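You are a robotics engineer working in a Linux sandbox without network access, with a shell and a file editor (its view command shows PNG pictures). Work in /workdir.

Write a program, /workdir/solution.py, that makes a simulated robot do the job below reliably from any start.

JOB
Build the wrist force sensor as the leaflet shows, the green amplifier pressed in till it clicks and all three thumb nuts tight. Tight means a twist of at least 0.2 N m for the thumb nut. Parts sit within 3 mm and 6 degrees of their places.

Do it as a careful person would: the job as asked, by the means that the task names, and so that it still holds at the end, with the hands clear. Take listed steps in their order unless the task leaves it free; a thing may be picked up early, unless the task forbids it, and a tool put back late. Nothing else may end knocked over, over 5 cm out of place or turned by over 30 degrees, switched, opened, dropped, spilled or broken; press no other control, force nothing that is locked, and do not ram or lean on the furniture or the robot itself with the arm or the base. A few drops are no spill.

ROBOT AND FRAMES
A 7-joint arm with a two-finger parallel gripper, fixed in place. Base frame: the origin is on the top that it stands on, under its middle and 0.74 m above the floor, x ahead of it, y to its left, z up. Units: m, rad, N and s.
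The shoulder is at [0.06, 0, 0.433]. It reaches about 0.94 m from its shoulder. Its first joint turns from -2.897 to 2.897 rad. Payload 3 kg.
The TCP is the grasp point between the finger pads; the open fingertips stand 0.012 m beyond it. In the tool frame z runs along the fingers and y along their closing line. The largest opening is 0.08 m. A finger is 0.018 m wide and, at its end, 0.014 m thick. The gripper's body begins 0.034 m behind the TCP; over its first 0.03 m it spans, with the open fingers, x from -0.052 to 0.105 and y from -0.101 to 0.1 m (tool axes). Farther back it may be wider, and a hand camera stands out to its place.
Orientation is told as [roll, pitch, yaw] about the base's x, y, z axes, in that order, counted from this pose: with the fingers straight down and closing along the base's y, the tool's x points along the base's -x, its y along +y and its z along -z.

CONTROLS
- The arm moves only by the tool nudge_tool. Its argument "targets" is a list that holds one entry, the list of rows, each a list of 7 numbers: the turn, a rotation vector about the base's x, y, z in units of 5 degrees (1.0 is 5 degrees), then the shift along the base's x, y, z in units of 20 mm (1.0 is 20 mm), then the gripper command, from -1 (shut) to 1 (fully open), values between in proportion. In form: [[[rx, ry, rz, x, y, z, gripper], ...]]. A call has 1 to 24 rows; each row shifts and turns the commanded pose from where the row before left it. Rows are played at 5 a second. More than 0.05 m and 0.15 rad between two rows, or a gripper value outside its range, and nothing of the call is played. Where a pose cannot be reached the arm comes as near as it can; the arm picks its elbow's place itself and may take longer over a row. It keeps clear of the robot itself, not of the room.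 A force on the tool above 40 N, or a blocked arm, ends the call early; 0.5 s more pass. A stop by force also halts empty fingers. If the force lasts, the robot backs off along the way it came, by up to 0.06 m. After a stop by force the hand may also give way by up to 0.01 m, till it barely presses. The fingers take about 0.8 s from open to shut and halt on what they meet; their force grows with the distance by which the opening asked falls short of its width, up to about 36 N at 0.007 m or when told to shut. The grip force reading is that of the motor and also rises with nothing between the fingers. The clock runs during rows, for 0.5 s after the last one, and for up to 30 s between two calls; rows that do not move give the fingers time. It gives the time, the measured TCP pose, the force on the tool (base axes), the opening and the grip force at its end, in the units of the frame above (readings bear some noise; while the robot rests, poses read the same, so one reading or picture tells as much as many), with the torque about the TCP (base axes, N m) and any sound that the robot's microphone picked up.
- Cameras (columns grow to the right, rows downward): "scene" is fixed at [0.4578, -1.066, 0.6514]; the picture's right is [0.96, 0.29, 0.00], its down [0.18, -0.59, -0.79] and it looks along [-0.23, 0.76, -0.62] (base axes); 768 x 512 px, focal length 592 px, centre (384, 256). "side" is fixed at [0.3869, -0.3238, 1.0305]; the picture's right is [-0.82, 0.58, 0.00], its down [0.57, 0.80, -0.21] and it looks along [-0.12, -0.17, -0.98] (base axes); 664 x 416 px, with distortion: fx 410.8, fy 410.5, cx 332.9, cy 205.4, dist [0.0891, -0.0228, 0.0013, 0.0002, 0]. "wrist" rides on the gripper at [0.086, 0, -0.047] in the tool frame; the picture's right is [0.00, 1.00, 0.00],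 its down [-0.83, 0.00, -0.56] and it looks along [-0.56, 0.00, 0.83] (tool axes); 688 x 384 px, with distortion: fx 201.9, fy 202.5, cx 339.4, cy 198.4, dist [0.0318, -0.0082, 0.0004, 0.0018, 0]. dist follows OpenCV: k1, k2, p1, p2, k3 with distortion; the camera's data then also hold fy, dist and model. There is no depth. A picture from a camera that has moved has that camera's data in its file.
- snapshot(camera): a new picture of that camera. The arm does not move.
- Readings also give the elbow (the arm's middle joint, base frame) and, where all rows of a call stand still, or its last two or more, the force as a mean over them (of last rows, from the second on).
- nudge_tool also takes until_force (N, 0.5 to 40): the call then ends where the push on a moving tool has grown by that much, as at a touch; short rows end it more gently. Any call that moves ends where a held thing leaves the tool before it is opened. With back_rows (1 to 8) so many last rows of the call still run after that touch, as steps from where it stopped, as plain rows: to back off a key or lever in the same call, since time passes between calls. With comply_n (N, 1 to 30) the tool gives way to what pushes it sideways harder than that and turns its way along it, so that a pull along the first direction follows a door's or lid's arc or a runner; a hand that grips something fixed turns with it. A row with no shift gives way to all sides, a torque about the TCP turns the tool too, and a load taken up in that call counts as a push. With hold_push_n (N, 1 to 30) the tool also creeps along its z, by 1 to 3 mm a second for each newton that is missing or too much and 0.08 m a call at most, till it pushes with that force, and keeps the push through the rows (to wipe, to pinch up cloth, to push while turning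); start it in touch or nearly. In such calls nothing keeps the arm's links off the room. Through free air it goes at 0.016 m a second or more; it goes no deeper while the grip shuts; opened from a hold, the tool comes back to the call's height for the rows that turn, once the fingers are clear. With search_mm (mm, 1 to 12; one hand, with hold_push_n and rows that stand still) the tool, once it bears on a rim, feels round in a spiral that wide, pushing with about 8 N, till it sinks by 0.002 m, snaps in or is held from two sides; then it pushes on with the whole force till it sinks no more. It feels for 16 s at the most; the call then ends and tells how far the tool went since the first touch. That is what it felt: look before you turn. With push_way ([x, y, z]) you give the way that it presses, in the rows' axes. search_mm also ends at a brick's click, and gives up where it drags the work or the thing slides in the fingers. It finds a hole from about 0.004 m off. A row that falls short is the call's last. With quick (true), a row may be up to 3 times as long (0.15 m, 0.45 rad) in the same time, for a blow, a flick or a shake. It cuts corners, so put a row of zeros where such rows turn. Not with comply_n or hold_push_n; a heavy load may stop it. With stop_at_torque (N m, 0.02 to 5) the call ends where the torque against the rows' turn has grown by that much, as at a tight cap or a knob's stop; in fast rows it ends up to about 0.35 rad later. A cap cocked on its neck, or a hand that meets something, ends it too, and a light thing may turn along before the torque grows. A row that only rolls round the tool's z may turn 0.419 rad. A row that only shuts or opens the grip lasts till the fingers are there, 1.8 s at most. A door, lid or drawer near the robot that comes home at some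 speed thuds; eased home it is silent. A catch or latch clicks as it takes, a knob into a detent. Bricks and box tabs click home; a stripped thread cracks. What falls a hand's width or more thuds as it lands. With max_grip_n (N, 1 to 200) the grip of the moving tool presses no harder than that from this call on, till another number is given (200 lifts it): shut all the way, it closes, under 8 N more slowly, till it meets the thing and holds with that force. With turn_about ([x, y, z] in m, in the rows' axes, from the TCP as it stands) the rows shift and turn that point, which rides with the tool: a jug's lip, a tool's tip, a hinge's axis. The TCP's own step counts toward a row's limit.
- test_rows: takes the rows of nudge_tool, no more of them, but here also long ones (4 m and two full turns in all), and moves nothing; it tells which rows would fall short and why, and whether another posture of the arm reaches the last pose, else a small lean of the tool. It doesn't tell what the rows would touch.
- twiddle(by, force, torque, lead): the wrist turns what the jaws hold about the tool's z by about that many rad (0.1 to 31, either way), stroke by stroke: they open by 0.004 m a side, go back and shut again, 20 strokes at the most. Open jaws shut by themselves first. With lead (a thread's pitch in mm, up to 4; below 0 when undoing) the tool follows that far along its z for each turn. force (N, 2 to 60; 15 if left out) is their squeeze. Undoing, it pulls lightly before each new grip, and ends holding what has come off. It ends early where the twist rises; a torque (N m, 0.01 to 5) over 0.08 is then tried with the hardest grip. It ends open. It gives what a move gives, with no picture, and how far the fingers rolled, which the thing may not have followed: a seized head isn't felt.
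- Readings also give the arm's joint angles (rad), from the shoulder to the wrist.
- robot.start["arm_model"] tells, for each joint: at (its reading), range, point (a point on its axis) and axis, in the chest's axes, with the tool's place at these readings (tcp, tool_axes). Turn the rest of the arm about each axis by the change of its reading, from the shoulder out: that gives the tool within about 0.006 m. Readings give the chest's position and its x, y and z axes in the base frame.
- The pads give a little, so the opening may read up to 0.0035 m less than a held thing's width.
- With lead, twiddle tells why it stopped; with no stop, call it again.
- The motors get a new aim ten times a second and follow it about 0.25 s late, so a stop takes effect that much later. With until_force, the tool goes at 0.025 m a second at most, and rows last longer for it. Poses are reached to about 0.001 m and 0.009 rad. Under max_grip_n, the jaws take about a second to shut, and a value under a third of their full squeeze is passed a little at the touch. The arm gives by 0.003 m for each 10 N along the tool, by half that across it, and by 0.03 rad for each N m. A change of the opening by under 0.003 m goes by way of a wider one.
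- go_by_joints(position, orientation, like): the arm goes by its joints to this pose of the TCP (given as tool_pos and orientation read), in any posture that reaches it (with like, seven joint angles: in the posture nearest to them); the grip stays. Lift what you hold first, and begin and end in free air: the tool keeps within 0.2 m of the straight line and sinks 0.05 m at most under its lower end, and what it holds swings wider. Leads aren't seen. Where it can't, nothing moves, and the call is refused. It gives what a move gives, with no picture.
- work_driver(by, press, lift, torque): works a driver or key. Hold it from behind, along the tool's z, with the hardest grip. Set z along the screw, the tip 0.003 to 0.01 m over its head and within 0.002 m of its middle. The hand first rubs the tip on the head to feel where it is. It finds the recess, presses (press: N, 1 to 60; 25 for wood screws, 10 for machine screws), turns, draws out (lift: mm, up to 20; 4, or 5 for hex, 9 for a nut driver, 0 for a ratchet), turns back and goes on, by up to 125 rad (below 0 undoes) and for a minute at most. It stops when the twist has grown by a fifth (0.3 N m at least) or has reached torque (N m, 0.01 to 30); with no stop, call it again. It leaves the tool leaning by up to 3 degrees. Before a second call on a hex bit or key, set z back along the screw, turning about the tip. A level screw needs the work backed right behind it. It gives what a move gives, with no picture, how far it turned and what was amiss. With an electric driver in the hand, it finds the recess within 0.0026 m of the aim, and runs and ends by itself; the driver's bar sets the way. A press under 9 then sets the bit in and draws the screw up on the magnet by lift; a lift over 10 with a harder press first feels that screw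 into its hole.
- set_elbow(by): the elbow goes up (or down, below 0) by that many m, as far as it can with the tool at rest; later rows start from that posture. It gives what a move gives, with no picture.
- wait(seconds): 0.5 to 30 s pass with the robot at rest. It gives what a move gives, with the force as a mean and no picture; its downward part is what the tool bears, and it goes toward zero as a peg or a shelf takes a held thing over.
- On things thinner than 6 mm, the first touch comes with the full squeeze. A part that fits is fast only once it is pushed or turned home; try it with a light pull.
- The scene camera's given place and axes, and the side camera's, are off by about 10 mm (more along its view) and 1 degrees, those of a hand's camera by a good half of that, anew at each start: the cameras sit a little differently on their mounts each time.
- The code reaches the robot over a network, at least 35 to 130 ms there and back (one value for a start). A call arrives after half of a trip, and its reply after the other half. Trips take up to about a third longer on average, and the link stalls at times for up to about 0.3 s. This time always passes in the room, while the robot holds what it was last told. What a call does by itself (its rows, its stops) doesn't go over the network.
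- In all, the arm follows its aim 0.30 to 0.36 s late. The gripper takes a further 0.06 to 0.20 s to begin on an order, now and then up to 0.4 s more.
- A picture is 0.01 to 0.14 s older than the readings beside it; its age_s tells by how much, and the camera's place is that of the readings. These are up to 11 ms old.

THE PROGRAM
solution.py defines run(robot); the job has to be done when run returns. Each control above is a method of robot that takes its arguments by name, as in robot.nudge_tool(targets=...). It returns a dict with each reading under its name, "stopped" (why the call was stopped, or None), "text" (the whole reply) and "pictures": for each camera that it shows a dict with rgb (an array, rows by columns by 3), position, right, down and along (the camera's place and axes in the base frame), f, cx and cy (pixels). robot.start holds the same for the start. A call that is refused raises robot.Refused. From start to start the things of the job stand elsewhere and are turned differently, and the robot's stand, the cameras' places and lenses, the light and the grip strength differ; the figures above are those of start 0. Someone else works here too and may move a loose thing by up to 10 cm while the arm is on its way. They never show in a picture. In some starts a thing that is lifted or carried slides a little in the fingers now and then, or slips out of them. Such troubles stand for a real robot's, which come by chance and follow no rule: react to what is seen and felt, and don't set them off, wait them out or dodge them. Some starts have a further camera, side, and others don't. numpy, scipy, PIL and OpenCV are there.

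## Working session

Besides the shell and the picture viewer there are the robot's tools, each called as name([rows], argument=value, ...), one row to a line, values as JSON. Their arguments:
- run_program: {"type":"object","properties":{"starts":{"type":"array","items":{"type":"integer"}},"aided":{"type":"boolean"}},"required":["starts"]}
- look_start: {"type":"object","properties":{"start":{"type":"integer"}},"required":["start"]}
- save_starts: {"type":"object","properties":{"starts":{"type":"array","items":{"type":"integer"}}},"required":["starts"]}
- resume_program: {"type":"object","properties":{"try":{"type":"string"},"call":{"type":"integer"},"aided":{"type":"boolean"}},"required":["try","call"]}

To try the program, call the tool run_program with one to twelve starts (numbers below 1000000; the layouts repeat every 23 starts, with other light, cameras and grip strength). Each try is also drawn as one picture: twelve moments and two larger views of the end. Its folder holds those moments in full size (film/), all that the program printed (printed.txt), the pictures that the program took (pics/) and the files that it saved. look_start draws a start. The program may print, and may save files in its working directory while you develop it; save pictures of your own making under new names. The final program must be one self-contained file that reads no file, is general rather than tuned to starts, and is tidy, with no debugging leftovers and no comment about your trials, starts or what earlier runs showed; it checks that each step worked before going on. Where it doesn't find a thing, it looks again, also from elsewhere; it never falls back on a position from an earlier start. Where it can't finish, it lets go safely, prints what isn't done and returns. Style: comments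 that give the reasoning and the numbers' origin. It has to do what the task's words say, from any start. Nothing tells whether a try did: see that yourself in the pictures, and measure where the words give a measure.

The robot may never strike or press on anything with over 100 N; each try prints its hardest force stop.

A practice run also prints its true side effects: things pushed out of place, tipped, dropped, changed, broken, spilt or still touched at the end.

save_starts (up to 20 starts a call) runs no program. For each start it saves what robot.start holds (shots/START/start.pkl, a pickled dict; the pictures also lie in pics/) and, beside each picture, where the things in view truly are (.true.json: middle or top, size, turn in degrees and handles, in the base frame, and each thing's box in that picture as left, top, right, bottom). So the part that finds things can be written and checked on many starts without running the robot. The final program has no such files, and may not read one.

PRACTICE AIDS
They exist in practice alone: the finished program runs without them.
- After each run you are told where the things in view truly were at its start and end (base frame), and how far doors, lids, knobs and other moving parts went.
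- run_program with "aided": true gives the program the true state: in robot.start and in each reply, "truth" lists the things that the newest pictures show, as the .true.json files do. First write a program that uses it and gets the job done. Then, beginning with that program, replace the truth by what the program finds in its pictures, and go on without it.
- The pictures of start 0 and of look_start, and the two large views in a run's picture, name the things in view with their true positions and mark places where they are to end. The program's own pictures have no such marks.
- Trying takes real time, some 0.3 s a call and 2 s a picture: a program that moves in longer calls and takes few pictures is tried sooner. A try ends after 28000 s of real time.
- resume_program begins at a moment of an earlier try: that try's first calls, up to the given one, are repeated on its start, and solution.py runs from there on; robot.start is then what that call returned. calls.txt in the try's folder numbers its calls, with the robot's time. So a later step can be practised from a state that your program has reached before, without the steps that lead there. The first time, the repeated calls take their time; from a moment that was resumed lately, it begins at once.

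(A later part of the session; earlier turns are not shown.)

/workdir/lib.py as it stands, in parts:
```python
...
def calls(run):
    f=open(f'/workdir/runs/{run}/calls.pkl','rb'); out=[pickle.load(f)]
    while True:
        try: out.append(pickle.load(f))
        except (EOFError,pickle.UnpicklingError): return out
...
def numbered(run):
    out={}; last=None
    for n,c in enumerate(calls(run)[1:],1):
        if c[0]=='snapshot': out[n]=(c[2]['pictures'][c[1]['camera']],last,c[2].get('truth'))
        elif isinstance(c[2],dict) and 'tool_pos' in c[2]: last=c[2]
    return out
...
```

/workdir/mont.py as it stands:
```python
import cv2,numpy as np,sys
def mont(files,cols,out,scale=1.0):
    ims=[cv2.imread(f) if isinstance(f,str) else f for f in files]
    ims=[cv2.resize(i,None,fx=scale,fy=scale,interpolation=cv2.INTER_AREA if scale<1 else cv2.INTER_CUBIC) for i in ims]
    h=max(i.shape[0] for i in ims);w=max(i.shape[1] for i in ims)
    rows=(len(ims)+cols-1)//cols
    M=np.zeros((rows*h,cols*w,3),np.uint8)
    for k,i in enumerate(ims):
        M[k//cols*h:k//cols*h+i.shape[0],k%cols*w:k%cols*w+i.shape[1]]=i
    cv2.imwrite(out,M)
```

```bash
cd /workdir && grep -n "RES fitted preload bush 2" -A70 runs/017_start3/out.txt | cut -c1-260
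```

```text
421:RES fitted preload bush 2 596.9
422-RES plan thumb nut [ 287.7 -284.5    8. ] 0 [285.   0.] 0.036 0.53 [-0.9  0.3  0.   2.8  0.   0.1  0.4]
423- #336 nudge 598.7 (599) [213.4, -430.8, 135.2] [0.0, -0.2, -120.0] F [-0.12, -0.18, 0.04] w 35.5 q [-1.3, 0.4, 0.1, 2.5, -0.1, 0.2, 1.0] 
424- #337 go_by 600.7 (600) [287.4, -284.8, 135.0] [-0.2, 0.1, -75.0] F [0.3, 0.0, -0.3] w 35.5 q [-0.9, 0.3, -0.0, 2.8, 0.0, 0.1, 0.4] 
425- #338 nudge 601.8 (601) [287.7, -283.0, 95.2] [-0.2, 0.1, -75.1] F [0.5, -0.3, 0.1] w 35.5 q [-0.9, 0.4, -0.0, 2.8, 0.0, -0.0, 0.4] 
426- #339 wait 602.9 (602) [287.5, -282.7, 94.9] [-0.2, 0.1, -75.1] F [-0.15, 0.08, -0.01] w 35.5 q [-0.9, 0.4, -0.0, 2.8, 0.0, -0.0, 0.4] 
427- #340 snap wrist
428- #341 nudge 604.2 (604) [287.5, -282.8, 94.9] [-0.2, 0.1, -75.1] F [0.04, -0.02, -0.01] w 35.5 q [-0.9, 0.4, -0.0, 2.8, 0.0, -0.0, 0.4] 
429- #342 nudge 605.2 (605) [287.5, -282.7, 94.9] [-0.2, 0.1, -75.1] F [0.6, -0.1, 0.4] w 35.5 q [-0.9, 0.4, -0.0, 2.8, 0.0, -0.0, 0.4] 
430- #343 nudge 609.1 (607) [288.9, -285.0, 16.7] [-0.2, 0.1, -75.1] F [0.0, 0.9, 0.5] w 35.5 q [-0.9, 0.7, 0.0, 2.6, 0.0, -0.2, 0.4] 
431- #344 nudge 611.5 (609) [288.8, -284.9, 16.7] [-0.2, 0.1, -75.1] F [0.13, 0.06, 0.03] w 25.3 q [-0.9, 0.7, 0.0, 2.6, 0.0, -0.2, 0.4] 
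432-RES grip thumb nut 25.3 26.0 13.3
433- #345 nudge 613.8 (611) [286.4, -284.9, 54.3] [-0.2, 0.1, -75.1] F [0.6, 0.0, -0.1] w 25.3 q [-0.9, 0.6, 0.0, 2.7, 0.0, -0.1, 0.4] 
434-RES way (15, [53, 53, 53, 53, 53, 53, 53, 53, 53, 53, 53, 68, 86, 101, 101])
435- #346 nudge 619.4 (617) [278.8, -396.3, 101.8] [0.0, -0.2, -0.3] F [1.0, -0.3, -0.2] w 25.3 q [-1.4, 0.5, 0.2, 2.5, -0.5, 0.2, -0.7] 
436- #347 nudge 620.4 (619) [279.5, -396.0, 99.9] [-0.1, -0.2, -0.2] F [1.2, -0.2, -0.7] w 25.3 q [-1.4, 0.5, 0.2, 2.5, -0.5, 0.2, -0.7] 
437- #348 nudge 621.5 (620) [278.4, -394.2, 99.4] [0.0, -0.2, -0.2] F [-0.7, 0.0, -0.8] w 25.3 q [-1.4, 0.5, 0.2, 2.5, -0.5, 0.2, -0.7] 
438- #349 nudge 623.0 (623) [278.5, -394.8, 93.3] [-0.1, -0.2, -0.2] F [-0.2, -0.8, 0.2] w 25.1 q [-1.3, 0.5, 0.2, 2.5, -0.5, 0.2, -0.7] STOP
439-RES down thumb nut [ 0.4  -0.43  0.6 ] [-0.2 -0.8  0.2] True
440- #350 nudge 625.0 (629) [276.1, -395.8, 93.0] [0.1, -0.1, -123.3] F [-3.4, -6.0, -4.5] w 25.1 q [-0.9, 0.5, -0.1, 2.5, 0.3, 0.2, 0.8] 
441- #351 nudge 626.8 (632) [276.1, -395.8, 93.0] [0.1, -0.1, -123.3] F [0.09, -0.17, 0.1] w 31.1 q [-0.9, 0.5, -0.1, 2.5, 0.3, 0.2, 0.8] 
442- #352 nudge 629.4 (634) [278.2, -392.8, 94.2] [0.2, 0.1, 81.6] F [0.5, 0.3, 0.4] w 31.1 q [-1.6, 0.6, 0.4, 2.4, -0.9, 0.3, -1.8] 
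443- #353 nudge 630.3 (635) [278.8, -394.3, 93.9] [0.2, 0.0, 81.3] F [0.5, -0.3, 0.5] w 31.1 q [-1.6, 0.6, 0.4, 2.4, -0.9, 0.3, -1.8] 
444- #354 nudge 631.8 (638) [276.8, -394.2, 93.6] [0.2, -0.1, 81.7] F [-3.98, 2.57, 1.61] w 25.4 q [-1.6, 0.6, 0.4, 2.4, -0.9, 0.3, -1.8] 
445- #355 nudge 634.4 (644) [276.8, -395.1, 93.1] [0.0, -0.1, -108.4] F [-1.9, -1.7, 0.6] w 25.4 q [-0.9, 0.5, -0.1, 2.5, 0.2, 0.1, 0.6] 
446- #356 nudge 635.7 (645) [277.9, -394.7, 93.9] [0.0, -0.1, -108.4] F [-0.58, -0.53, -0.73] w 31.0 q [-0.9, 0.5, -0.1, 2.5, 0.2, 0.1, 0.6] 
447- #357 nudge 638.2 (647) [278.4, -395.0, 93.9] [0.1, 0.1, 86.2] F [0.7, -0.2, 0.1] w 31.0 q [-1.6, 0.6, 0.4, 2.4, -0.9, 0.3, -1.9] 
448- #358 nudge 639.2 (648) [277.8, -395.6, 92.9] [0.1, 0.0, 85.9] F [-0.5, -0.1, -0.4] w 31.0 q [-1.6, 0.6, 0.4, 2.4, -0.9, 0.3, -1.9] 
449- #359 nudge 640.7 (650) [276.7, -395.2, 92.9] [0.2, 0.0, 86.2] F [-2.85, 1.23, 0.96] w 25.5 q [-1.6, 0.6, 0.4, 2.4, -0.9, 0.3, -1.9] 
450- #360 nudge 643.3 (659) [276.5, -395.8, 92.0] [0.1, -0.1, -107.9] F [-4.4, -1.6, 0.3] w 24.8 q [-1.0, 0.5, -0.1, 2.5, 0.2, 0.1, 0.6] 
451- #361 nudge 646.0 (661) [276.7, -395.8, 92.0] [0.2, 0.0, -108.1] F [-0.01, -0.1, 0.0] w 30.7 q [-1.0, 0.5, -0.1, 2.5, 0.2, 0.1, 0.6] 
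452- #362 nudge 648.6 (663) [277.8, -395.3, 92.2] [0.2, 0.0, 86.1] F [-0.4, 0.3, -0.2] w 30.7 q [-1.6, 0.6, 0.4, 2.4, -0.9, 0.3, -1.9] 
453- #363 nudge 649.5 (664) [278.1, -395.3, 92.3] [0.1, 0.0, 85.8] F [-0.1, 0.8, 0.3] w 30.7 q [-1.6, 0.6, 0.4, 2.4, -0.9, 0.3, -1.9] 
454- #364 nudge 651.0 (666) [276.8, -395.2, 92.3] [0.2, 0.0, 86.1] F [-2.13, -0.6, 0.37] w 25.4 q [-1.6, 0.6, 0.4, 2.4, -0.9, 0.3, -1.9] 
455- #365 nudge 653.6 (672) [276.7, -394.5, 91.8] [0.1, 0.2, -107.0] F [-5.6, 1.3, -1.2] w 25.4 q [-1.0, 0.5, -0.1, 2.5, 0.2, 0.1, 0.6] 
456- #366 nudge 655.3 (674) [276.7, -394.5, 91.7] [0.2, 0.2, -107.1] F [-0.02, 0.13, 0.12] w 31.5 q [-1.0, 0.5, -0.1, 2.5, 0.2, 0.1, 0.6] 
457- #367 nudge 657.9 (676) [278.7, -394.8, 93.4] [0.3, 0.1, 85.7] F [0.1, -0.4, 0.1] w 31.5 q [-1.6, 0.6, 0.4, 2.4, -0.9, 0.3, -1.9] 
458- #368 nudge 658.8 (677) [278.9, -395.1, 92.3] [0.2, 0.1, 85.4] F [0.4, 0.5, 0.6] w 31.5 q [-1.6, 0.6, 0.4, 2.4, -0.9, 0.3, -1.9] 
459- #369 nudge 660.4 (679) [276.9, -394.7, 92.2] [0.2, 0.0, 85.2] F [-4.92, 0.84, 0.78] w 24.9 q [-1.6, 0.6, 0.4, 2.4, -0.9, 0.3, -1.9] 
460- #370 nudge 662.9 (685) [276.8, -394.9, 91.4] [0.2, 0.0, -107.3] F [-0.3, 0.3, 1.2] w 24.9 q [-1.0, 0.5, -0.1, 2.5, 0.3, 0.1, 0.6] 
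461- #371 nudge 664.2 (686) [276.8, -394.9, 91.4] [0.2, 0.0, -107.3] F [-0.1, -0.12, 0.1] w 30.7 q [-1.0, 0.5, -0.1, 2.5, 0.3, 0.1, 0.6] 
462- #372 nudge 666.8 (688) [279.0, -395.4, 91.7] [-0.1, -0.1, 85.3] F [0.5, 0.7, 0.3] w 30.7 q [-1.6, 0.6, 0.4, 2.4, -0.9, 0.3, -1.9] 
463- #373 nudge 667.7 (688) [278.9, -395.3, 91.7] [-0.1, -0.2, 85.1] F [-0.3, -0.8, -0.7] w 30.7 q [-1.6, 0.6, 0.4, 2.4, -0.9, 0.3, -1.9] 
464- #374 nudge 669.9 (692) [277.0, -395.7, 91.6] [0.2, -0.2, 84.8] F [-4.8, 0.28, 0.68] w 25.7 q [-1.6, 0.6, 0.4, 2.4, -0.9, 0.3, -1.9] 
465- #375 nudge 672.5 (699) [276.6, -395.9, 90.9] [0.0, -0.1, -108.0] F [-4.3, -1.7, 0.0] w 25.1 q [-0.9, 0.5, -0.1, 2.5, 0.2, 0.1, 0.6] 
466- #376 nudge 674.3 (700) [276.5, -396.0, 90.8] [0.0, -0.1, -108.0] F [-0.1, -0.04, 0.11] w 30.9 q [-0.9, 0.5, -0.1, 2.5, 0.3, 0.1, 0.6] 
467- #377 nudge 676.8 (702) [278.1, -394.4, 91.6] [0.0, -0.1, 85.8] F [0.1, 0.2, -0.5] w 30.9 q [-1.6, 0.6, 0.4, 2.4, -0.9, 0.3, -1.9] 
468- #378 nudge 677.7 (703) [278.2, -394.3, 90.8] [-0.1, -0.2, 85.5] F [-0.1, 0.2, -0.4] w 30.9 q [-1.6, 0.6, 0.4, 2.4, -0.9, 0.3, -1.9] 
469- #379 nudge 679.3 (705) [277.1, -394.8, 90.2] [0.1, -0.3, 85.3] F [-2.81, 0.87, 1.08] w 25.5 q [-1.6, 0.6, 0.4, 2.4, -0.9, 0.3, -1.9] 
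470- #380 nudge 681.8 (712) [276.8, -394.8, 89.6] [0.0, 0.0, -107.6] F [-3.8, 0.3, -0.2] w 25.5 q [-0.9, 0.5, -0.1, 2.5, 0.2, 0.1, 0.6] 
471- #381 nudge 683.4 (714) [278.2, -395.0, 90.7] [0.0, 0.0, -107.7] F [-1.1, 0.12, -0.84] w 31.5 q [-0.9, 0.5, -0.1, 2.5, 0.2, 0.1, 0.6] 
472- #382 nudge 685.9 (715) [279.8, -395.6, 89.7] [0.0, -0.1, 85.8] F [0.3, -0.5, -0.1] w 31.5 q [-1.6, 0.6, 0.4, 2.4, -0.9, 0.3, -1.9] 
473- #383 nudge 686.8 (716) [279.6, -395.8, 89.7] [-0.1, -0.1, 85.5] F [0.1, -0.2, -0.8] w 31.5 q [-1.6, 0.6, 0.4, 2.4, -0.9, 0.3, -1.9] 
474- #384 nudge 689.0 (721) [276.9, -395.5, 89.4] [0.2, 0.2, 85.2] F [-4.33, 0.15, 1.14] w 25.0 q [-1.6, 0.6, 0.4, 2.4, -0.9, 0.3, -1.9] 
475- #385 nudge 691.6 (727) [277.0, -394.5, 88.7] [-0.1, 0.0, -106.7] F [-3.6, -0.3, -0.4] w 24.8 q [-0.9, 0.5, -0.1, 2.5, 0.2, 0.1, 0.6] 
476- #386 nudge 693.1 (729) [278.4, -394.8, 89.7] [-0.2, 0.0, -106.8] F [-0.61, 0.04, -0.48] w 30.8 q [-0.9, 0.5, -0.1, 2.5, 0.2, 0.1, 0.6] 
477- #387 nudge 695.6 (731) [279.0, -394.8, 89.0] [0.0, -0.1, 86.0] F [-0.2, 1.8, 1.0] w 30.8 q [-1.6, 0.6, 0.4, 2.4, -0.9, 0.3, -1.9] 
478- #388 nudge 696.6 (732) [278.8, -394.9, 88.9] [0.0, 0.0, 85.8] F [-0.3, 0.2, -0.3] w 30.8 q [-1.6, 0.6, 0.4, 2.4, -0.9, 0.3, -1.9] 
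479- #389 nudge 698.1 (735) [277.0, -394.6, 88.8] [0.2, -0.1, 85.6] F [-3.27, 0.74, 0.69] w 25.6 q [-1.6, 0.6, 0.4, 2.4, -0.9, 0.3, -1.9] 
480- #390 nudge 700.6 (744) [276.7, -395.2, 88.2] [0.1, 0.2, -107.5] F [-5.7, -1.4, -0.3] w 25.5 q [-1.0, 0.5, -0.1, 2.5, 0.3, 0.1, 0.6] 
481- #391 nudge 702.4 (749) [276.7, -395.2, 88.1] [0.1, 0.2, -107.5] F [-0.03, -0.01, -0.12] w 31.4 q [-1.0, 0.5, -0.1, 2.5, 0.3, 0.1, 0.6] 
482- #392 nudge 704.9 (751) [278.8, -394.8, 89.0] [-0.2, 0.0, 85.2] F [0.1, 0.1, 0.4] w 31.4 q [-1.6, 0.6, 0.4, 2.4, -0.9, 0.3, -1.9] 
483- #393 nudge 705.9 (752) [278.7, -394.9, 88.2] [-0.2, 0.0, 85.0] F [0.4, 0.0, -0.2] w 31.4 q [-1.6, 0.6, 0.4, 2.4, -0.9, 0.3, -1.9] 
484- #394 nudge 708.0 (757) [276.9, -394.8, 87.8] [0.1, -0.1, 84.8] F [-3.6, 1.51, 1.31] w 25.5 q [-1.6, 0.6, 0.4, 2.4, -0.9, 0.3, -1.9] 
485- #395 nudge 710.6 (765) [276.8, -394.8, 87.2] [-0.2, 0.2, -107.3] F [-7.2, 0.5, 0.6] w 25.5 q [-0.9, 0.5, -0.1, 2.5, 0.3, 0.1, 0.6] 
486- #396 nudge 713.3 (768) [277.0, -394.6, 87.2] [-0.2, 0.2, -107.4] F [-0.1, -0.05, 0.01] w 31.5 q [-0.9, 0.5, -0.1, 2.5, 0.3, 0.1, 0.6] 
487- #397 nudge 715.9 (769) [278.0, -394.9, 87.4] [-0.1, -0.1, 84.9] F [-1.0, -0.5, 0.5] w 31.5 q [-1.6, 0.6, 0.4, 2.4, -0.9, 0.3, -1.9] 
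488- #398 nudge 716.8 (770) [278.8, -395.4, 87.4] [0.0, 0.0, 84.8] F [0.1, -0.9, 0.7] w 31.5 q [-1.6, 0.6, 0.4, 2.4, -0.9, 0.3, -1.9] 
489- #399 nudge 718.4 (774) [276.8, -395.4, 87.0] [0.3, -0.2, 84.6] F [-3.51, 0.98, 1.28] w 24.9 q [-1.6, 0.6, 0.4, 2.4, -0.9, 0.3, -1.9] 
490- #400 nudge 720.9 (782) [277.1, -394.3, 86.5] [-0.1, 0.2, -107.2] F [-4.0, 1.5, 1.9] w 25.0 q [-0.9, 0.5, -0.1, 2.5, 0.3, 0.1, 0.6] 
491- #401 nudge 722.6 (785) [277.0, -394.2, 86.4] [-0.1, 0.2, -107.3] F [-0.01, 0.23, -0.01] w 30.9 q [-0.9, 0.5, -0.1, 2.5, 0.3, 0.1, 0.6] 
```

```bash
cd /workdir && grep -n "twiddle\|stop_at_torque" -B22 -A28 src_v1/70_build.py | sed -n 1,110p; grep -n "#40[2-9]\|#41[0-9]\|#42[0-9]\|RES twist" runs/017_start3/out.txt | cut -c1-330 | head -40
```

```text
131-        arm, kind = self.arm, held.kind
132-        now = yaw_and_lean(arm.aim_axes)[0] - polar(arm.aim)[1]
133-        for yaw in sorted(yaws, key=lambda yaw: abs(wrap(yaw - polar(xy)[1] - 45 * DEG))):
134-            seat = point(xy, kind.seat) - spun(yaw) @ held.offset
135-            if self.go(point(seat, TRAVEL_Z), yaw, seat):
136-                break
137-        else:
138-            raise Trouble("no way to place")
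139-        self.look()  #DEV
140-        entry = seat + (kind.entry - kind.seat + 2.5 * MM) * UP
141-        arm.move(entry, step=0.005, until_force=TOUCH)
142-        arm.settle(entry)
143-        P('RES entry', kind.name, np.round((arm.at - seat) * 1000, 2))  #DEV
144-        self.look()  #DEV
145-        for _ in range(3):
146-            arm.move(point(arm.aim, seat[2] - 3 * MM), step=0.002, until_force=TOUCH)
147-            P('RES down', np.round((arm.at - seat) * 1000, 2), arm.force, arm.reading['torque'], arm.heard)  #DEV
148-            if arm.at[2] - seat[2] < 1.5 * MM or kind is NUT:
149-                break
150-        self.look()  #DEV
151-        if kind is NUT:
152-            for _ in range(4):
153:                arm.call("twiddle", by=20.0, force=15, torque=0.35, lead=1.25)
154:                P('RES twiddle', np.round((arm.at - seat) * 1000, 2), arm.reading['stopped'], arm.reading['text'].split('\n')[0])  #DEV
155-                if arm.reading['stopped']: break
156-            arm.aim, arm.aim_axes = arm.at, arm.axes
157-        arm.set_jaw(kind.width + 6 * MM)
158-        arm.move(point(arm.aim, TRAVEL_Z), step=0.015)
159-        self.bench.built += tubes(kind, xy, kind.seat)
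160-        self.look()  #DEV
161-
162-    def build(self):
163-        self.survey()
164-        bench = self.bench
165-        halves = np.array([0, np.pi])
166-        self.place(self.fetch(AMPLIFIER), bench.centre, bench.yaw + halves)
167-        for kind in (CELL, CAP):
168-            for i in range(3):
169-                self.place(self.fetch(kind), bench.pocket(i), bench.yaw + THIRDS[i] + 60 * DEG + halves)
170-        held = self.fetch(RING)
171-        self.place(held, bench.centre, bench.yaw + np.add.outer(THIRDS, np.array([-28, 28]) * DEG).ravel() + np.sign(held.offset[1]) * 90 * DEG)
172-        held = self.fetch(PLATE)
173-        self.place(held, bench.centre, bench.yaw + THIRDS - held.yaw)
174-        for kind in (BUSH, NUT):
175-            for i in range(3):
176-                self.place(self.fetch(kind), bench.stud(i), bench.yaw + THIRDS[i] + halves)
177-
178-
179-def run(robot):
180-    robot = _Rec(robot)  #DEV
181-    try:
182-        Builder(robot).build()
492: #402 nudge 725.2 (786) [278.6, -394.0, 87.5] [0.0, -0.2, 83.6] F [-0.5, -0.7, -0.6] w 30.9 q [-1.6, 0.6, 0.4, 2.4, -0.9, 0.3, -1.9] 
493: #403 nudge 726.1 (787) [277.9, -395.1, 86.5] [0.0, -0.2, 83.3] F [-0.8, -0.1, -0.1] w 30.9 q [-1.6, 0.6, 0.4, 2.4, -0.9, 0.3, -1.9] 
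494: #404 nudge 728.3 (791) [276.9, -395.1, 86.6] [0.1, -0.1, 83.1] F [-2.65, 1.05, 1.01] w 25.7 q [-1.6, 0.6, 0.4, 2.4, -0.9, 0.3, -1.9] 
495: #405 nudge 731.2 (800) [276.4, -396.2, 86.4] [0.0, -0.2, -108.5] F [-4.5, -1.7, 0.0] w 24.9 q [-0.9, 0.5, -0.1, 2.5, 0.3, 0.1, 0.6] 
496: #406 nudge 733.0 (804) [276.4, -396.2, 86.3] [0.0, -0.2, -108.6] F [0.09, 0.06, -0.21] w 30.8 q [-0.9, 0.5, -0.1, 2.5, 0.3, 0.1, 0.6] 
497: #407 nudge 735.5 (807) [278.5, -394.9, 86.2] [0.2, 0.2, 83.9] F [-0.5, -0.2, 0.4] w 30.8 q [-1.6, 0.6, 0.4, 2.4, -0.9, 0.3, -1.9] 
498: #408 nudge 736.5 (808) [279.2, -395.7, 85.4] [0.1, 0.2, 83.6] F [0.4, 0.3, -0.4] w 30.8 q [-1.6, 0.6, 0.3, 2.4, -0.9, 0.3, -1.9] 
499: #409 nudge 738.5 (814) [276.9, -395.3, 85.3] [0.1, 0.1, 83.3] F [-5.3, 0.46, 1.11] w 25.4 q [-1.6, 0.6, 0.3, 2.4, -0.9, 0.3, -1.9] 
500: #410 nudge 740.2 (819) [277.8, -394.7, 85.2] [0.2, 0.2, -0.6] F [-0.6, 0.2, -0.6] w 25.1 q [-1.3, 0.5, 0.1, 2.5, -0.4, 0.2, -0.7] STOP stopped in row 5: the torque grew by the amount asked; the commanded pose is now the measured one
501: #411 nudge 741.4 (823) [277.8, -394.7, 85.2] [0.1, 0.2, 0.3] F [-0.23, 0.91, 0.2] w 25.0 q [-1.3, 0.5, 0.1, 2.5, -0.5, 0.2, -0.7] 
502: #412 nudge 747.2 (840) [277.8, -395.1, 85.1] [0.0, 0.0, -29.2] F [1.1, -0.1, 1.1] w 25.0 q [-1.2, 0.5, 0.1, 2.5, -0.3, 0.1, -0.4] STOP stopped in row 14: the torque grew by the amount asked; the commanded pose is now the measured one
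503: #413 nudge 748.1 (843) [277.8, -395.1, 85.1] [0.0, 0.0, -29.0] F [-0.01, -0.33, 0.42] w 25.0 q [-1.2, 0.5, 0.1, 2.5, -0.3, 0.1, -0.4] 
504: #414 nudge 749.0 (847) [277.8, -395.1, 85.1] [0.0, 0.0, -28.9] F [0.24, -0.46, 0.6] w 25.0 q [-1.2, 0.5, 0.1, 2.5, -0.3, 0.1, -0.4] 
505: #415 nudge 750.0 (851) [277.8, -395.1, 85.1] [0.0, 0.0, -28.9] F [-0.25, -0.32, 0.74] w 25.0 q [-1.2, 0.5, 0.1, 2.5, -0.3, 0.1, -0.4] 
506:RES twist 0.033 39.1 [-0.7 -0.3  0.4]
507: #416 nudge 751.4 (853) [277.8, -395.1, 85.1] [0.0, 0.0, -28.9] F [-0.19, -0.04, 0.13] w 30.9 q [-1.2, 0.5, 0.1, 2.5, -0.3, 0.1, -0.4] 
508: #417 nudge 753.3 (854) [278.1, -395.7, 84.7] [0.1, 0.1, 107.5] F [0.2, -0.6, 0.1] w 30.9 q [-1.6, 0.6, 0.4, 2.4, -1.0, 0.3, -2.2] 
509: #418 nudge 754.3 (855) [279.1, -394.9, 84.6] [0.0, 0.1, 107.3] F [0.8, 0.7, 0.2] w 30.9 q [-1.6, 0.6, 0.4, 2.4, -1.0, 0.3, -2.2] 
510: #419 nudge 756.5 (859) [277.0, -394.8, 84.4] [0.2, 0.1, 107.5] F [-3.71, -1.62, 0.35] w 25.7 q [-1.6, 0.6, 0.4, 2.4, -1.0, 0.3, -2.2] 
511: #420 nudge 757.3 (862) [277.0, -395.0, 84.4] [0.1, 0.1, 104.2] F [-0.6, -0.2, 0.5] w 25.9 q [-1.6, 0.6, 0.4, 2.4, -1.0, 0.3, -2.2] STOP stopped in row 2: the torque grew by the amount asked; the commanded pose is now the measured one
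512: #421 nudge 758.5 (865) [277.0, -394.9, 84.4] [0.1, 0.1, 106.1] F [-0.19, 0.39, 0.42] w 25.1 q [-1.6, 0.6, 0.4, 2.4, -1.0, 0.3, -2.2] 
513: #422 nudge 762.6 (873) [276.9, -395.3, 84.4] [0.1, 0.0, 83.3] F [-0.5, 0.0, -0.1] w 24.8 q [-1.6, 0.6, 0.3, 2.4, -0.9, 0.2, -1.9] STOP stopped in row 11: the torque grew by the amount asked; the commanded pose is now the measured one
514: #423 nudge 763.5 (875) [276.9, -395.3, 84.4] [0.1, 0.0, 83.6] F [-0.13, -0.24, 0.17] w 24.8 q [-1.6, 0.6, 0.3, 2.4, -0.9, 0.2, -1.9] 
515: #424 nudge 764.4 (878) [276.9, -395.3, 84.4] [0.1, 0.0, 83.6] F [-0.08, -0.24, 0.04] w 24.8 q [-1.6, 0.6, 0.3, 2.4, -0.9, 0.2, -1.9] 
516: #425 nudge 765.4 (881) [276.9, -395.3, 84.4] [0.2, 0.0, 83.6] F [-0.04, -0.04, 0.49] w 24.8 q [-1.6, 0.6, 0.3, 2.4, -0.9, 0.3, -1.9] 
517:RES twist 0.047 42.4 [-1.6 -0.5 -0.3]
518: #426 nudge 766.9 (883) [276.9, -395.3, 84.3] [0.1, 0.0, 83.6] F [-0.02, 0.16, -0.15] w 30.6 q [-1.6, 0.6, 0.3, 2.4, -0.9, 0.2, -1.9] 
519: #427 nudge 768.2 (884) [277.1, -395.2, 84.3] [0.3, 0.1, 133.5] F [-0.5, 0.2, -0.2] w 30.6 q [-1.7, 0.6, 0.5, 2.4, -1.0, 0.3, -2.6] 
520: #428 nudge 769.2 (885) [279.1, -394.1, 85.4] [0.3, 0.1, 133.3] F [0.1, -0.4, 0.0] w 30.6 q [-1.7, 0.6, 0.5, 2.4, -1.0, 0.3, -2.6] 
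521: #429 nudge 770.9 (889) [277.7, -395.4, 85.4] [0.1, 0.3, 133.3] F [-0.66, -2.34, 0.0] w 25.4 q [-1.7, 0.6, 0.5, 2.4, -1.0, 0.3, -2.6] 
528:RES twist 0.05 46.1 [-1.3 -0.6  0.5]
539:RES twist -0.053 50.1 [-1.2 -0.3 -0.1]
550:RES twist 0.02 54.1 [-0.2 -1.4  0.2]
561:RES twist 0.023 58.1 [-0.6 -0.3 -0.3]
572:RES twist 0.0 62.1 [-1.1 -0.8 -0.3]
583:RES twist 0.023 66.1 [-0.7 -0.7 -0.6]
594:RES twist 0.007 70.1 [-0.7 -0.1  0.4]
605:RES twist 0.01 74.1 [-0.7 -0.3  0.3]
616:RES twist 0.01 78.1 [-0.5 -0.1 -0.2]
627:RES twist 0.033 82.1 [-0.7 -0.9  0.2]
```

```bash
cd /workdir && ls runs/014_start31 runs/017_start3; cat runs/014_start31/printed.txt | tail -20; grep "RES twiddle" -B1 runs/014_start31/out.txt | cut -c1-420; python - <<'P'
from lib import *
import json
for run in ('017_start3','017_start13'):
    C=calls(run)
    for n,c in enumerate(C[1:],1):
        if isinstance(c[2],dict) and c[2].get('truth'):
            last=(n,c[2]['truth'])
    T=last[1]; T=T['things'] if isinstance(T,dict) else T
    print(run,last[0],[t for t in T if 'nut' in t['name']][:2], list(last[1].keys()) if isinstance(last[1],dict) else '')
P
```

```text
runs/014_start31:
calls.pkl
calls.txt
film
film.png
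out.txt
pics
printed.txt
solution.py

runs/017_start3:
calls.pkl
calls.txt
film
film.png
out.txt
pics
printed.txt
solution.py
 #459 twidd 688.3 [277.4, -394.6, 88.1] [-0.2, 0.6, 150.2] F [0.22, -0.13, 0.15] w 40.7 q [-0.3, 0.7, -0.6, 2.4, 1.1, 0.4, 1.8]  fingers rolled: 19.373 strokes: 7
RES twiddle [-0.32 -0.37  4.1 ] None time: 688.3
 #460 twidd 754.1 [277.4, -394.5, 86.3] [0.1, 0.4, 149.9] F [-0.06, 0.07, -0.08] w 39.8 q [-0.3, 0.7, -0.6, 2.4, 1.2, 0.4, 1.8]  fingers rolled: 15.708 strokes: 6
RES twiddle [-0.32 -0.27  2.3 ] None time: 754.1
 #461 twidd 816.1 [277.6, -394.3, 84.2] [0.4, -0.6, -145.7] F [0.06, 0.25, -0.15] w 38.9 q [-0.5, 0.6, -0.4, 2.4, 1.0, 0.3, 0.8]  fingers rolled: 8.308 strokes: 6
RES twiddle [-0.12 -0.07  0.2 ] None time: 816.1
 #462 twidd 884.0 [278.7, -394.3, 84.8] [0.5, 0.1, 154.2] F [0.13, 0.53, 0.08] w 40.6 q [-0.3, 0.7, -0.6, 2.4, 1.2, 0.4, 1.7]  fingers rolled: 16.755 strokes: 6
RES twiddle [ 0.98 -0.07  0.8 ] None time: 884.0
--
 #496 twidd 1000.3 [215.2, -358.1, 89.7] [-0.4, 0.8, 140.8] F [0.29, -0.19, 0.37] w 38.9 q [-0.5, 0.5, -0.4, 2.5, 1.2, 0.2, 1.7]  fingers rolled: 18.5 strokes: 7
RES twiddle [ 0.88 -0.49  4.3 ] None time: 1000.3
 #497 twidd 1066.2 [215.2, -358.1, 85.7] [0.2, 0.6, 140.9] F [-0.01, -0.16, 0.01] w 38.9 q [-0.4, 0.6, -0.5, 2.5, 1.3, 0.3, 1.7]  fingers rolled: 15.708 strokes: 6
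RES twiddle [ 0.88 -0.49  0.3 ] None time: 1066.2
 #498 twidd 1136.4 [215.3, -357.6, 84.7] [0.1, -0.9, -72.9] F [0.09, 0.05, -0.05] w 39.6 q [-0.9, 0.5, -0.1, 2.6, 0.9, 0.0, -0.6] STOP fingers rolled: 9.564 strokes: 7 stopped: it turns too hard, or the strokes slip, at about 0.29 N m
RES twiddle [ 0.98  0.01 -0.7 ] it turns too hard, or the strokes slip, at about 0.29 N m time: 1136.4
--
 #530 twidd 1243.8 [215.6, -430.7, 88.0] [-0.5, -0.3, 174.9] F [-0.01, -0.12, 0.07] w 39.6 q [-0.5, 0.7, -0.6, 2.4, 1.1, 0.4, 1.2]  fingers rolled: 20.001 strokes: 7
RES twiddle [ 0.72 -0.15  3.6 ] None time: 1243.8
 #531 twidd 1309.3 [215.2, -430.6, 86.2] [-1.1, -0.9, 145.1] F [0.26, 0.02, 0.04] w 40.6 q [-0.4, 0.7, -0.6, 2.3, 1.1, 0.5, 1.7]  fingers rolled: 16.232 strokes: 6
RES twiddle [ 0.32 -0.05  1.8 ] None time: 1309.3
 #532 twidd 1348.6 [215.2, -430.2, 85.5] [-0.7, 0.6, -142.4] F [-0.09, -0.06, 0.08] w 40.1 q [-0.6, 0.6, -0.4, 2.4, 0.9, 0.3, 0.6] STOP fingers rolled: 4.957 strokes: 4 stopped: the twist at the wrist rose to the torque asked for
RES twiddle [0.32 0.35 1.1 ] the twist at the wrist rose to the torque asked for time: 1348.6
017_start3 1475 [{'name': 'thumb nut', 'centre': [0.353, -0.506, 0.008], 'size': [0.026, 0.026, 0.016], 'yaw': -45.0, 'tilt': 0, 'foot_top_z': [0.0, 0.016]}, {'name': 'thumb nut', 'centre': [0.374, -0.142, 0.008], 'size': [0.026, 0.026, 0.016], 'yaw': 149.0, 'tilt': 0, 'foot_top_z': [0.0, 0.016]}] 
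017_start13 935 [{'name': 'thumb nut', 'centre': [0.278, -0.394, 0.076], 'size': [0.026, 0.026, 0.016], 'yaw': 19.0, 'tilt': 0, 'foot_top_z': [0.068, 0.084]}, {'name': 'thumb nut', 'centre': [0.408, -0.43, 0.008], 'size': [0.026, 0.026, 0.016], 'yaw': -59.0, 'tilt': 0, 'foot_top_z': [0.0, 0.016]}] 
```

```bash
cd /workdir && python - <<'P'
from lib import *
for run in ('017_start3','017_start13'):
    N=numbered(run); prev=None
    for n,(p,l,T) in N.items():
        T=T['things'] if isinstance(T,dict) else T
        f=[t for t in T or [] if 'flange' in t['name']]
        if f and (f[0]['centre'],f[0]['yaw'])!=prev:
            prev=(f[0]['centre'],f[0]['yaw']); print(run,n,l['time'],f[0])
P
grep RES runs/017_start3/out.txt | tail -32 | cut -c1-200
```

```text
017_start3 4 6.1 {'name': 'sensor flange', 'centre': [0.235, -0.395, 0.039], 'size': [0.132, 0.132, 0.078], 'yaw': 90.0, 'tilt': 0, 'foot_top_z': [0.0, 0.078]}
017_start3 540 932.4 {'name': 'sensor flange', 'centre': [0.236, -0.395, 0.039], 'size': [0.132, 0.132, 0.078], 'yaw': 90.0, 'tilt': 0, 'foot_top_z': [0.0, 0.078]}
017_start3 875 1447.9 {'name': 'sensor flange', 'centre': [0.239, -0.395, 0.039], 'size': [0.132, 0.132, 0.078], 'yaw': 91.0, 'tilt': 0, 'foot_top_z': [0.0, 0.078]}
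017_start13 3 4.8 {'name': 'sensor flange', 'centre': [0.235, -0.395, 0.039], 'size': [0.132, 0.132, 0.078], 'yaw': 90.0, 'tilt': 0, 'foot_top_z': [0.0, 0.078]}
017_start13 249 451.0 {'name': 'sensor flange', 'centre': [0.234, -0.394, 0.039], 'size': [0.132, 0.132, 0.078], 'yaw': 89.0, 'tilt': 0, 'foot_top_z': [0.0, 0.078]}
017_start13 892 1546.2 {'name': 'sensor flange', 'centre': [0.236, -0.394, 0.039], 'size': [0.132, 0.132, 0.078], 'yaw': 90.0, 'tilt': 0, 'foot_top_z': [0.0, 0.078]}
RES plan thumb nut [ 425.2 -237.2    8.1] 0 [386.   0.] 0.036 0.44 [-0.6  0.4  0.   2.6  0.   0.2 -1. ]
RES grip thumb nut 25.1 26.0 13.4
RES way (17, [52, 52, 52, 52, 52, 52, 52, 52, 52, 52, 52, 52, 52, 68, 86, 100, 100])
RES down thumb nut [ 1.33 -1.03 11.1 ] [-0.8  1.   0. ] True
RES way (12, [103, 100, 86, 68, 52, 52, 52, 52, 52, 52, 52, 52])
RES high way
RES put down [ 347. -506.   16.] [0. 0.]
RES recentre [3.92 0.26 1.74] 0.41
RES locate thumb nut [(' nut', [353.1, -506.1, 8.0], 0, 0.78), (' nut', [281.2, -393.2, 75.6], 5, 0.94), (' nut', [287.8, -352.3, 46.9], 2, 0.74), (' nut', [221.7, -355.3, 42.3], 30, -0.58)]
RES locate thumb nut [(' nut', [281.3, -394.4, 75.6], 2, 0.72), (' nut', [352.9, -505.7, 8.1], 0, 0.77), (' nut', [286.3, -377.5, 56.5], 64, -0.1), (' nut', [277.1, -402.4, 67.4], 75, 0.23)]
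RES locate thumb nut [(' nut', [353.0, -506.0, 8.0], 0, 0.86), (' nut', [281.2, -393.4, 75.5], 3, 0.93), (' nut', [447.4, -496.8, 11.8], 36, 0.19), (' nut', [152.2, -304.0, 9.0], 7, 0.68)]
RES locate thumb nut [(' nut', [352.1, -505.7, 8.1], 0, 0.87), (' nut', [280.3, -393.4, 75.9], 20, 0.66), (' nut', [445.7, -462.4, 8.5], 3, -0.04), (' nut', [450.4, -651.9, 8.3], 2, 0.33)]
RES locate thumb nut [(' nut', [353.0, -506.0, 8.1], 1, 0.84), (' nut', [281.0, -394.2, 76.0], 1, 0.92), (' nut', [149.3, -303.8, 10.3], 169, 0.94), (' nut', [279.1, -406.3, 85.2], 20, 0.69)]
RES locate thumb nut [(' nut', [190.7, -348.3, 8.2], 180, 0.18), (' nut', [181.9, -357.1, 8.9], 180, 0.03), (' nut', [196.0, -344.9, 8.6], 180, 0.05), (' nut', [169.8, -389.9, 14.2], 105, -0.11)]
RES locate thumb nut [(' nut', [281.1, -394.0, 75.0], 0, 0.69), (' nut', [352.1, -504.8, 8.5], 3, 0.82), (' nut', [457.0, -200.8, 8.0], 180, 0.21), (' nut', [64.0, -75.0, 8.0], 0, 0.17)]
RES locate thumb nut [(' nut', [353.2, -506.2, 8.0], 0, 0.9), (' nut', [444.0, -508.3, 8.6], 4, 0.23), (' nut', [443.5, -515.5, 8.3], 2, 0.23), (' nut', [280.5, -393.8, 75.9], 1, 0.98)]
RES locate thumb nut [(' nut', [281.2, -394.3, 75.7], 2, 0.5), (' nut', [353.1, -505.7, 8.0], 0, 0.91), (' nut', [237.4, -387.4, 27.4], 74, -0.03), (' nut', [265.1, -392.6, 61.1], 65, -0.02)]
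RES locate thumb nut [(' nut', [281.1, -395.0, 74.9], 0, 0.49), (' nut', [453.1, -168.3, 8.1], 0, 0.28), (' nut', [240.2, -392.3, 52.8], 16, -0.35), (' nut', [215.9, -332.7, 12.9], 89, 0.13)]
RES locate thumb nut [(' nut', [281.4, -394.2, 75.9], 0, 0.51), (' nut', [353.4, -506.0, 8.0], 0, 0.9), (' nut', [237.7, -386.8, 27.8], 75, -0.02), (' nut', [261.8, -390.7, 57.2], 65, -0.06)]
RES locate thumb nut [(' nut', [353.4, -506.0, 8.0], 0, 0.87), (' nut', [443.9, -514.6, 8.0], 0, 0.18), (' nut', [443.9, -514.5, 8.1], 0, 0.19), (' nut', [235.9, -373.6, 43.3], 38, 0.96)]
RES locate thumb nut [(' nut', [59.7, -77.9, 8.2], 1, -0.14), (' nut', [-43.6, -95.9, 8.1], 1, 0.31), (' nut', [170.1, -384.8, 12.1], 48, 0.47), (' nut', [172.6, -364.0, 12.4], 180, 0.26)]
RES locate thumb nut [(' nut', [281.8, -394.3, 75.8], 1, 0.83), (' nut', [176.2, -370.2, 8.1], 180, 0.04), (' nut', [235.9, -393.2, 45.9], 43, -0.21), (' nut', [171.7, -374.2, 8.1], 180, 0.0)]
RES locate thumb nut [(' nut', [281.0, -394.1, 75.9], 0, 0.52), (' nut', [352.8, -505.6, 8.1], 0, 0.93), (' nut', [237.3, -387.0, 27.9], 74, -0.03), (' nut', [304.8, -403.3, 40.2], 75, -0.45)]
RES locate thumb nut [(' nut', [450.3, -27.7, 9.9], 14, 0.23), (' nut', [454.0, 86.9, 11.9], 40, 0.3), (' nut', [505.4, 86.7, 11.0], 24, 0.21), (' nut', [451.4, 62.2, 10.1], 16, 0.32)]
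RES locate thumb nut [(' nut', [-158.6, -100.8, 11.3], 28, 0.46), (' nut', [-214.5, -19.7, 8.0], 180, 0.2), (' nut', [-242.9, -437.7, 12.7], 88, -0.17), (' nut', [-218.8, 2.5, 8.3], 179, 0.18)]
RES locate thumb nut [(' nut', [352.2, -505.9, 8.0], 0, 0.86), (' nut', [282.2, -391.8, 73.9], 27, 0.61), (' nut', [444.0, -508.2, 8.1], 0, -0.11), (' nut', [445.2, -354.3, 8.1], 1, 0.17)]
RES locate thumb nut [(' nut', [353.4, -506.1, 8.1], 0, 0.91), (' nut', [444.0, -514.3, 8.1], 1, 0.27), (' nut', [444.0, -521.7, 8.1], 1, 0.18), (' nut', [280.0, -393.5, 75.3], 2, 0.99)]
RES locate thumb nut [(' nut', [281.3, -394.2, 76.1], 1, 0.5), (' nut', [353.1, -505.9, 8.1], 1, 0.94), (' nut', [231.0, -388.1, 21.4], 76, -0.01), (' nut', [271.2, -392.4, 67.8], 63, 0.36)]
RES locate thumb nut [(' nut', [480.0, -498.9, 8.1], 0, 0.13), (' nut', [478.1, -83.0, 12.9], 85, 0.12), (' nut', [473.9, -249.2, 8.0], 180, -0.0), (' nut', [486.7, -287.7, 8.0], 0, 0.04)]
RES locate thumb nut [(' nut', [119.6, -683.0, 12.3], 51, 0.12), (' nut', [-288.5, -494.2, 12.3], 51, 0.03), (' nut', [-288.2, -487.6, 12.2], 52, 0.01), (' nut', [-285.3, -568.9, 12.5], 54, -0.06)]
RES locate thumb nut [(' nut', [477.9, -14.5, 8.1], 180, 0.19), (' nut', [477.4, 114.5, 8.1], 180, 0.33), (' nut', [600.8, -21.4, 8.1], 0, 0.57), (' nut', [533.1, -3.0, 8.0], 0, 0.29)]
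RES locate thumb nut [(' nut', [468.5, 45.3, 8.0], 180, 0.3), (' nut', [466.8, -142.8, 8.0], 180, -0.15), (' nut', [470.5, -48.9, 8.0], 180, -0.08), (' nut', [562.3, -125.7, 8.1], 1, -0.11)]
```

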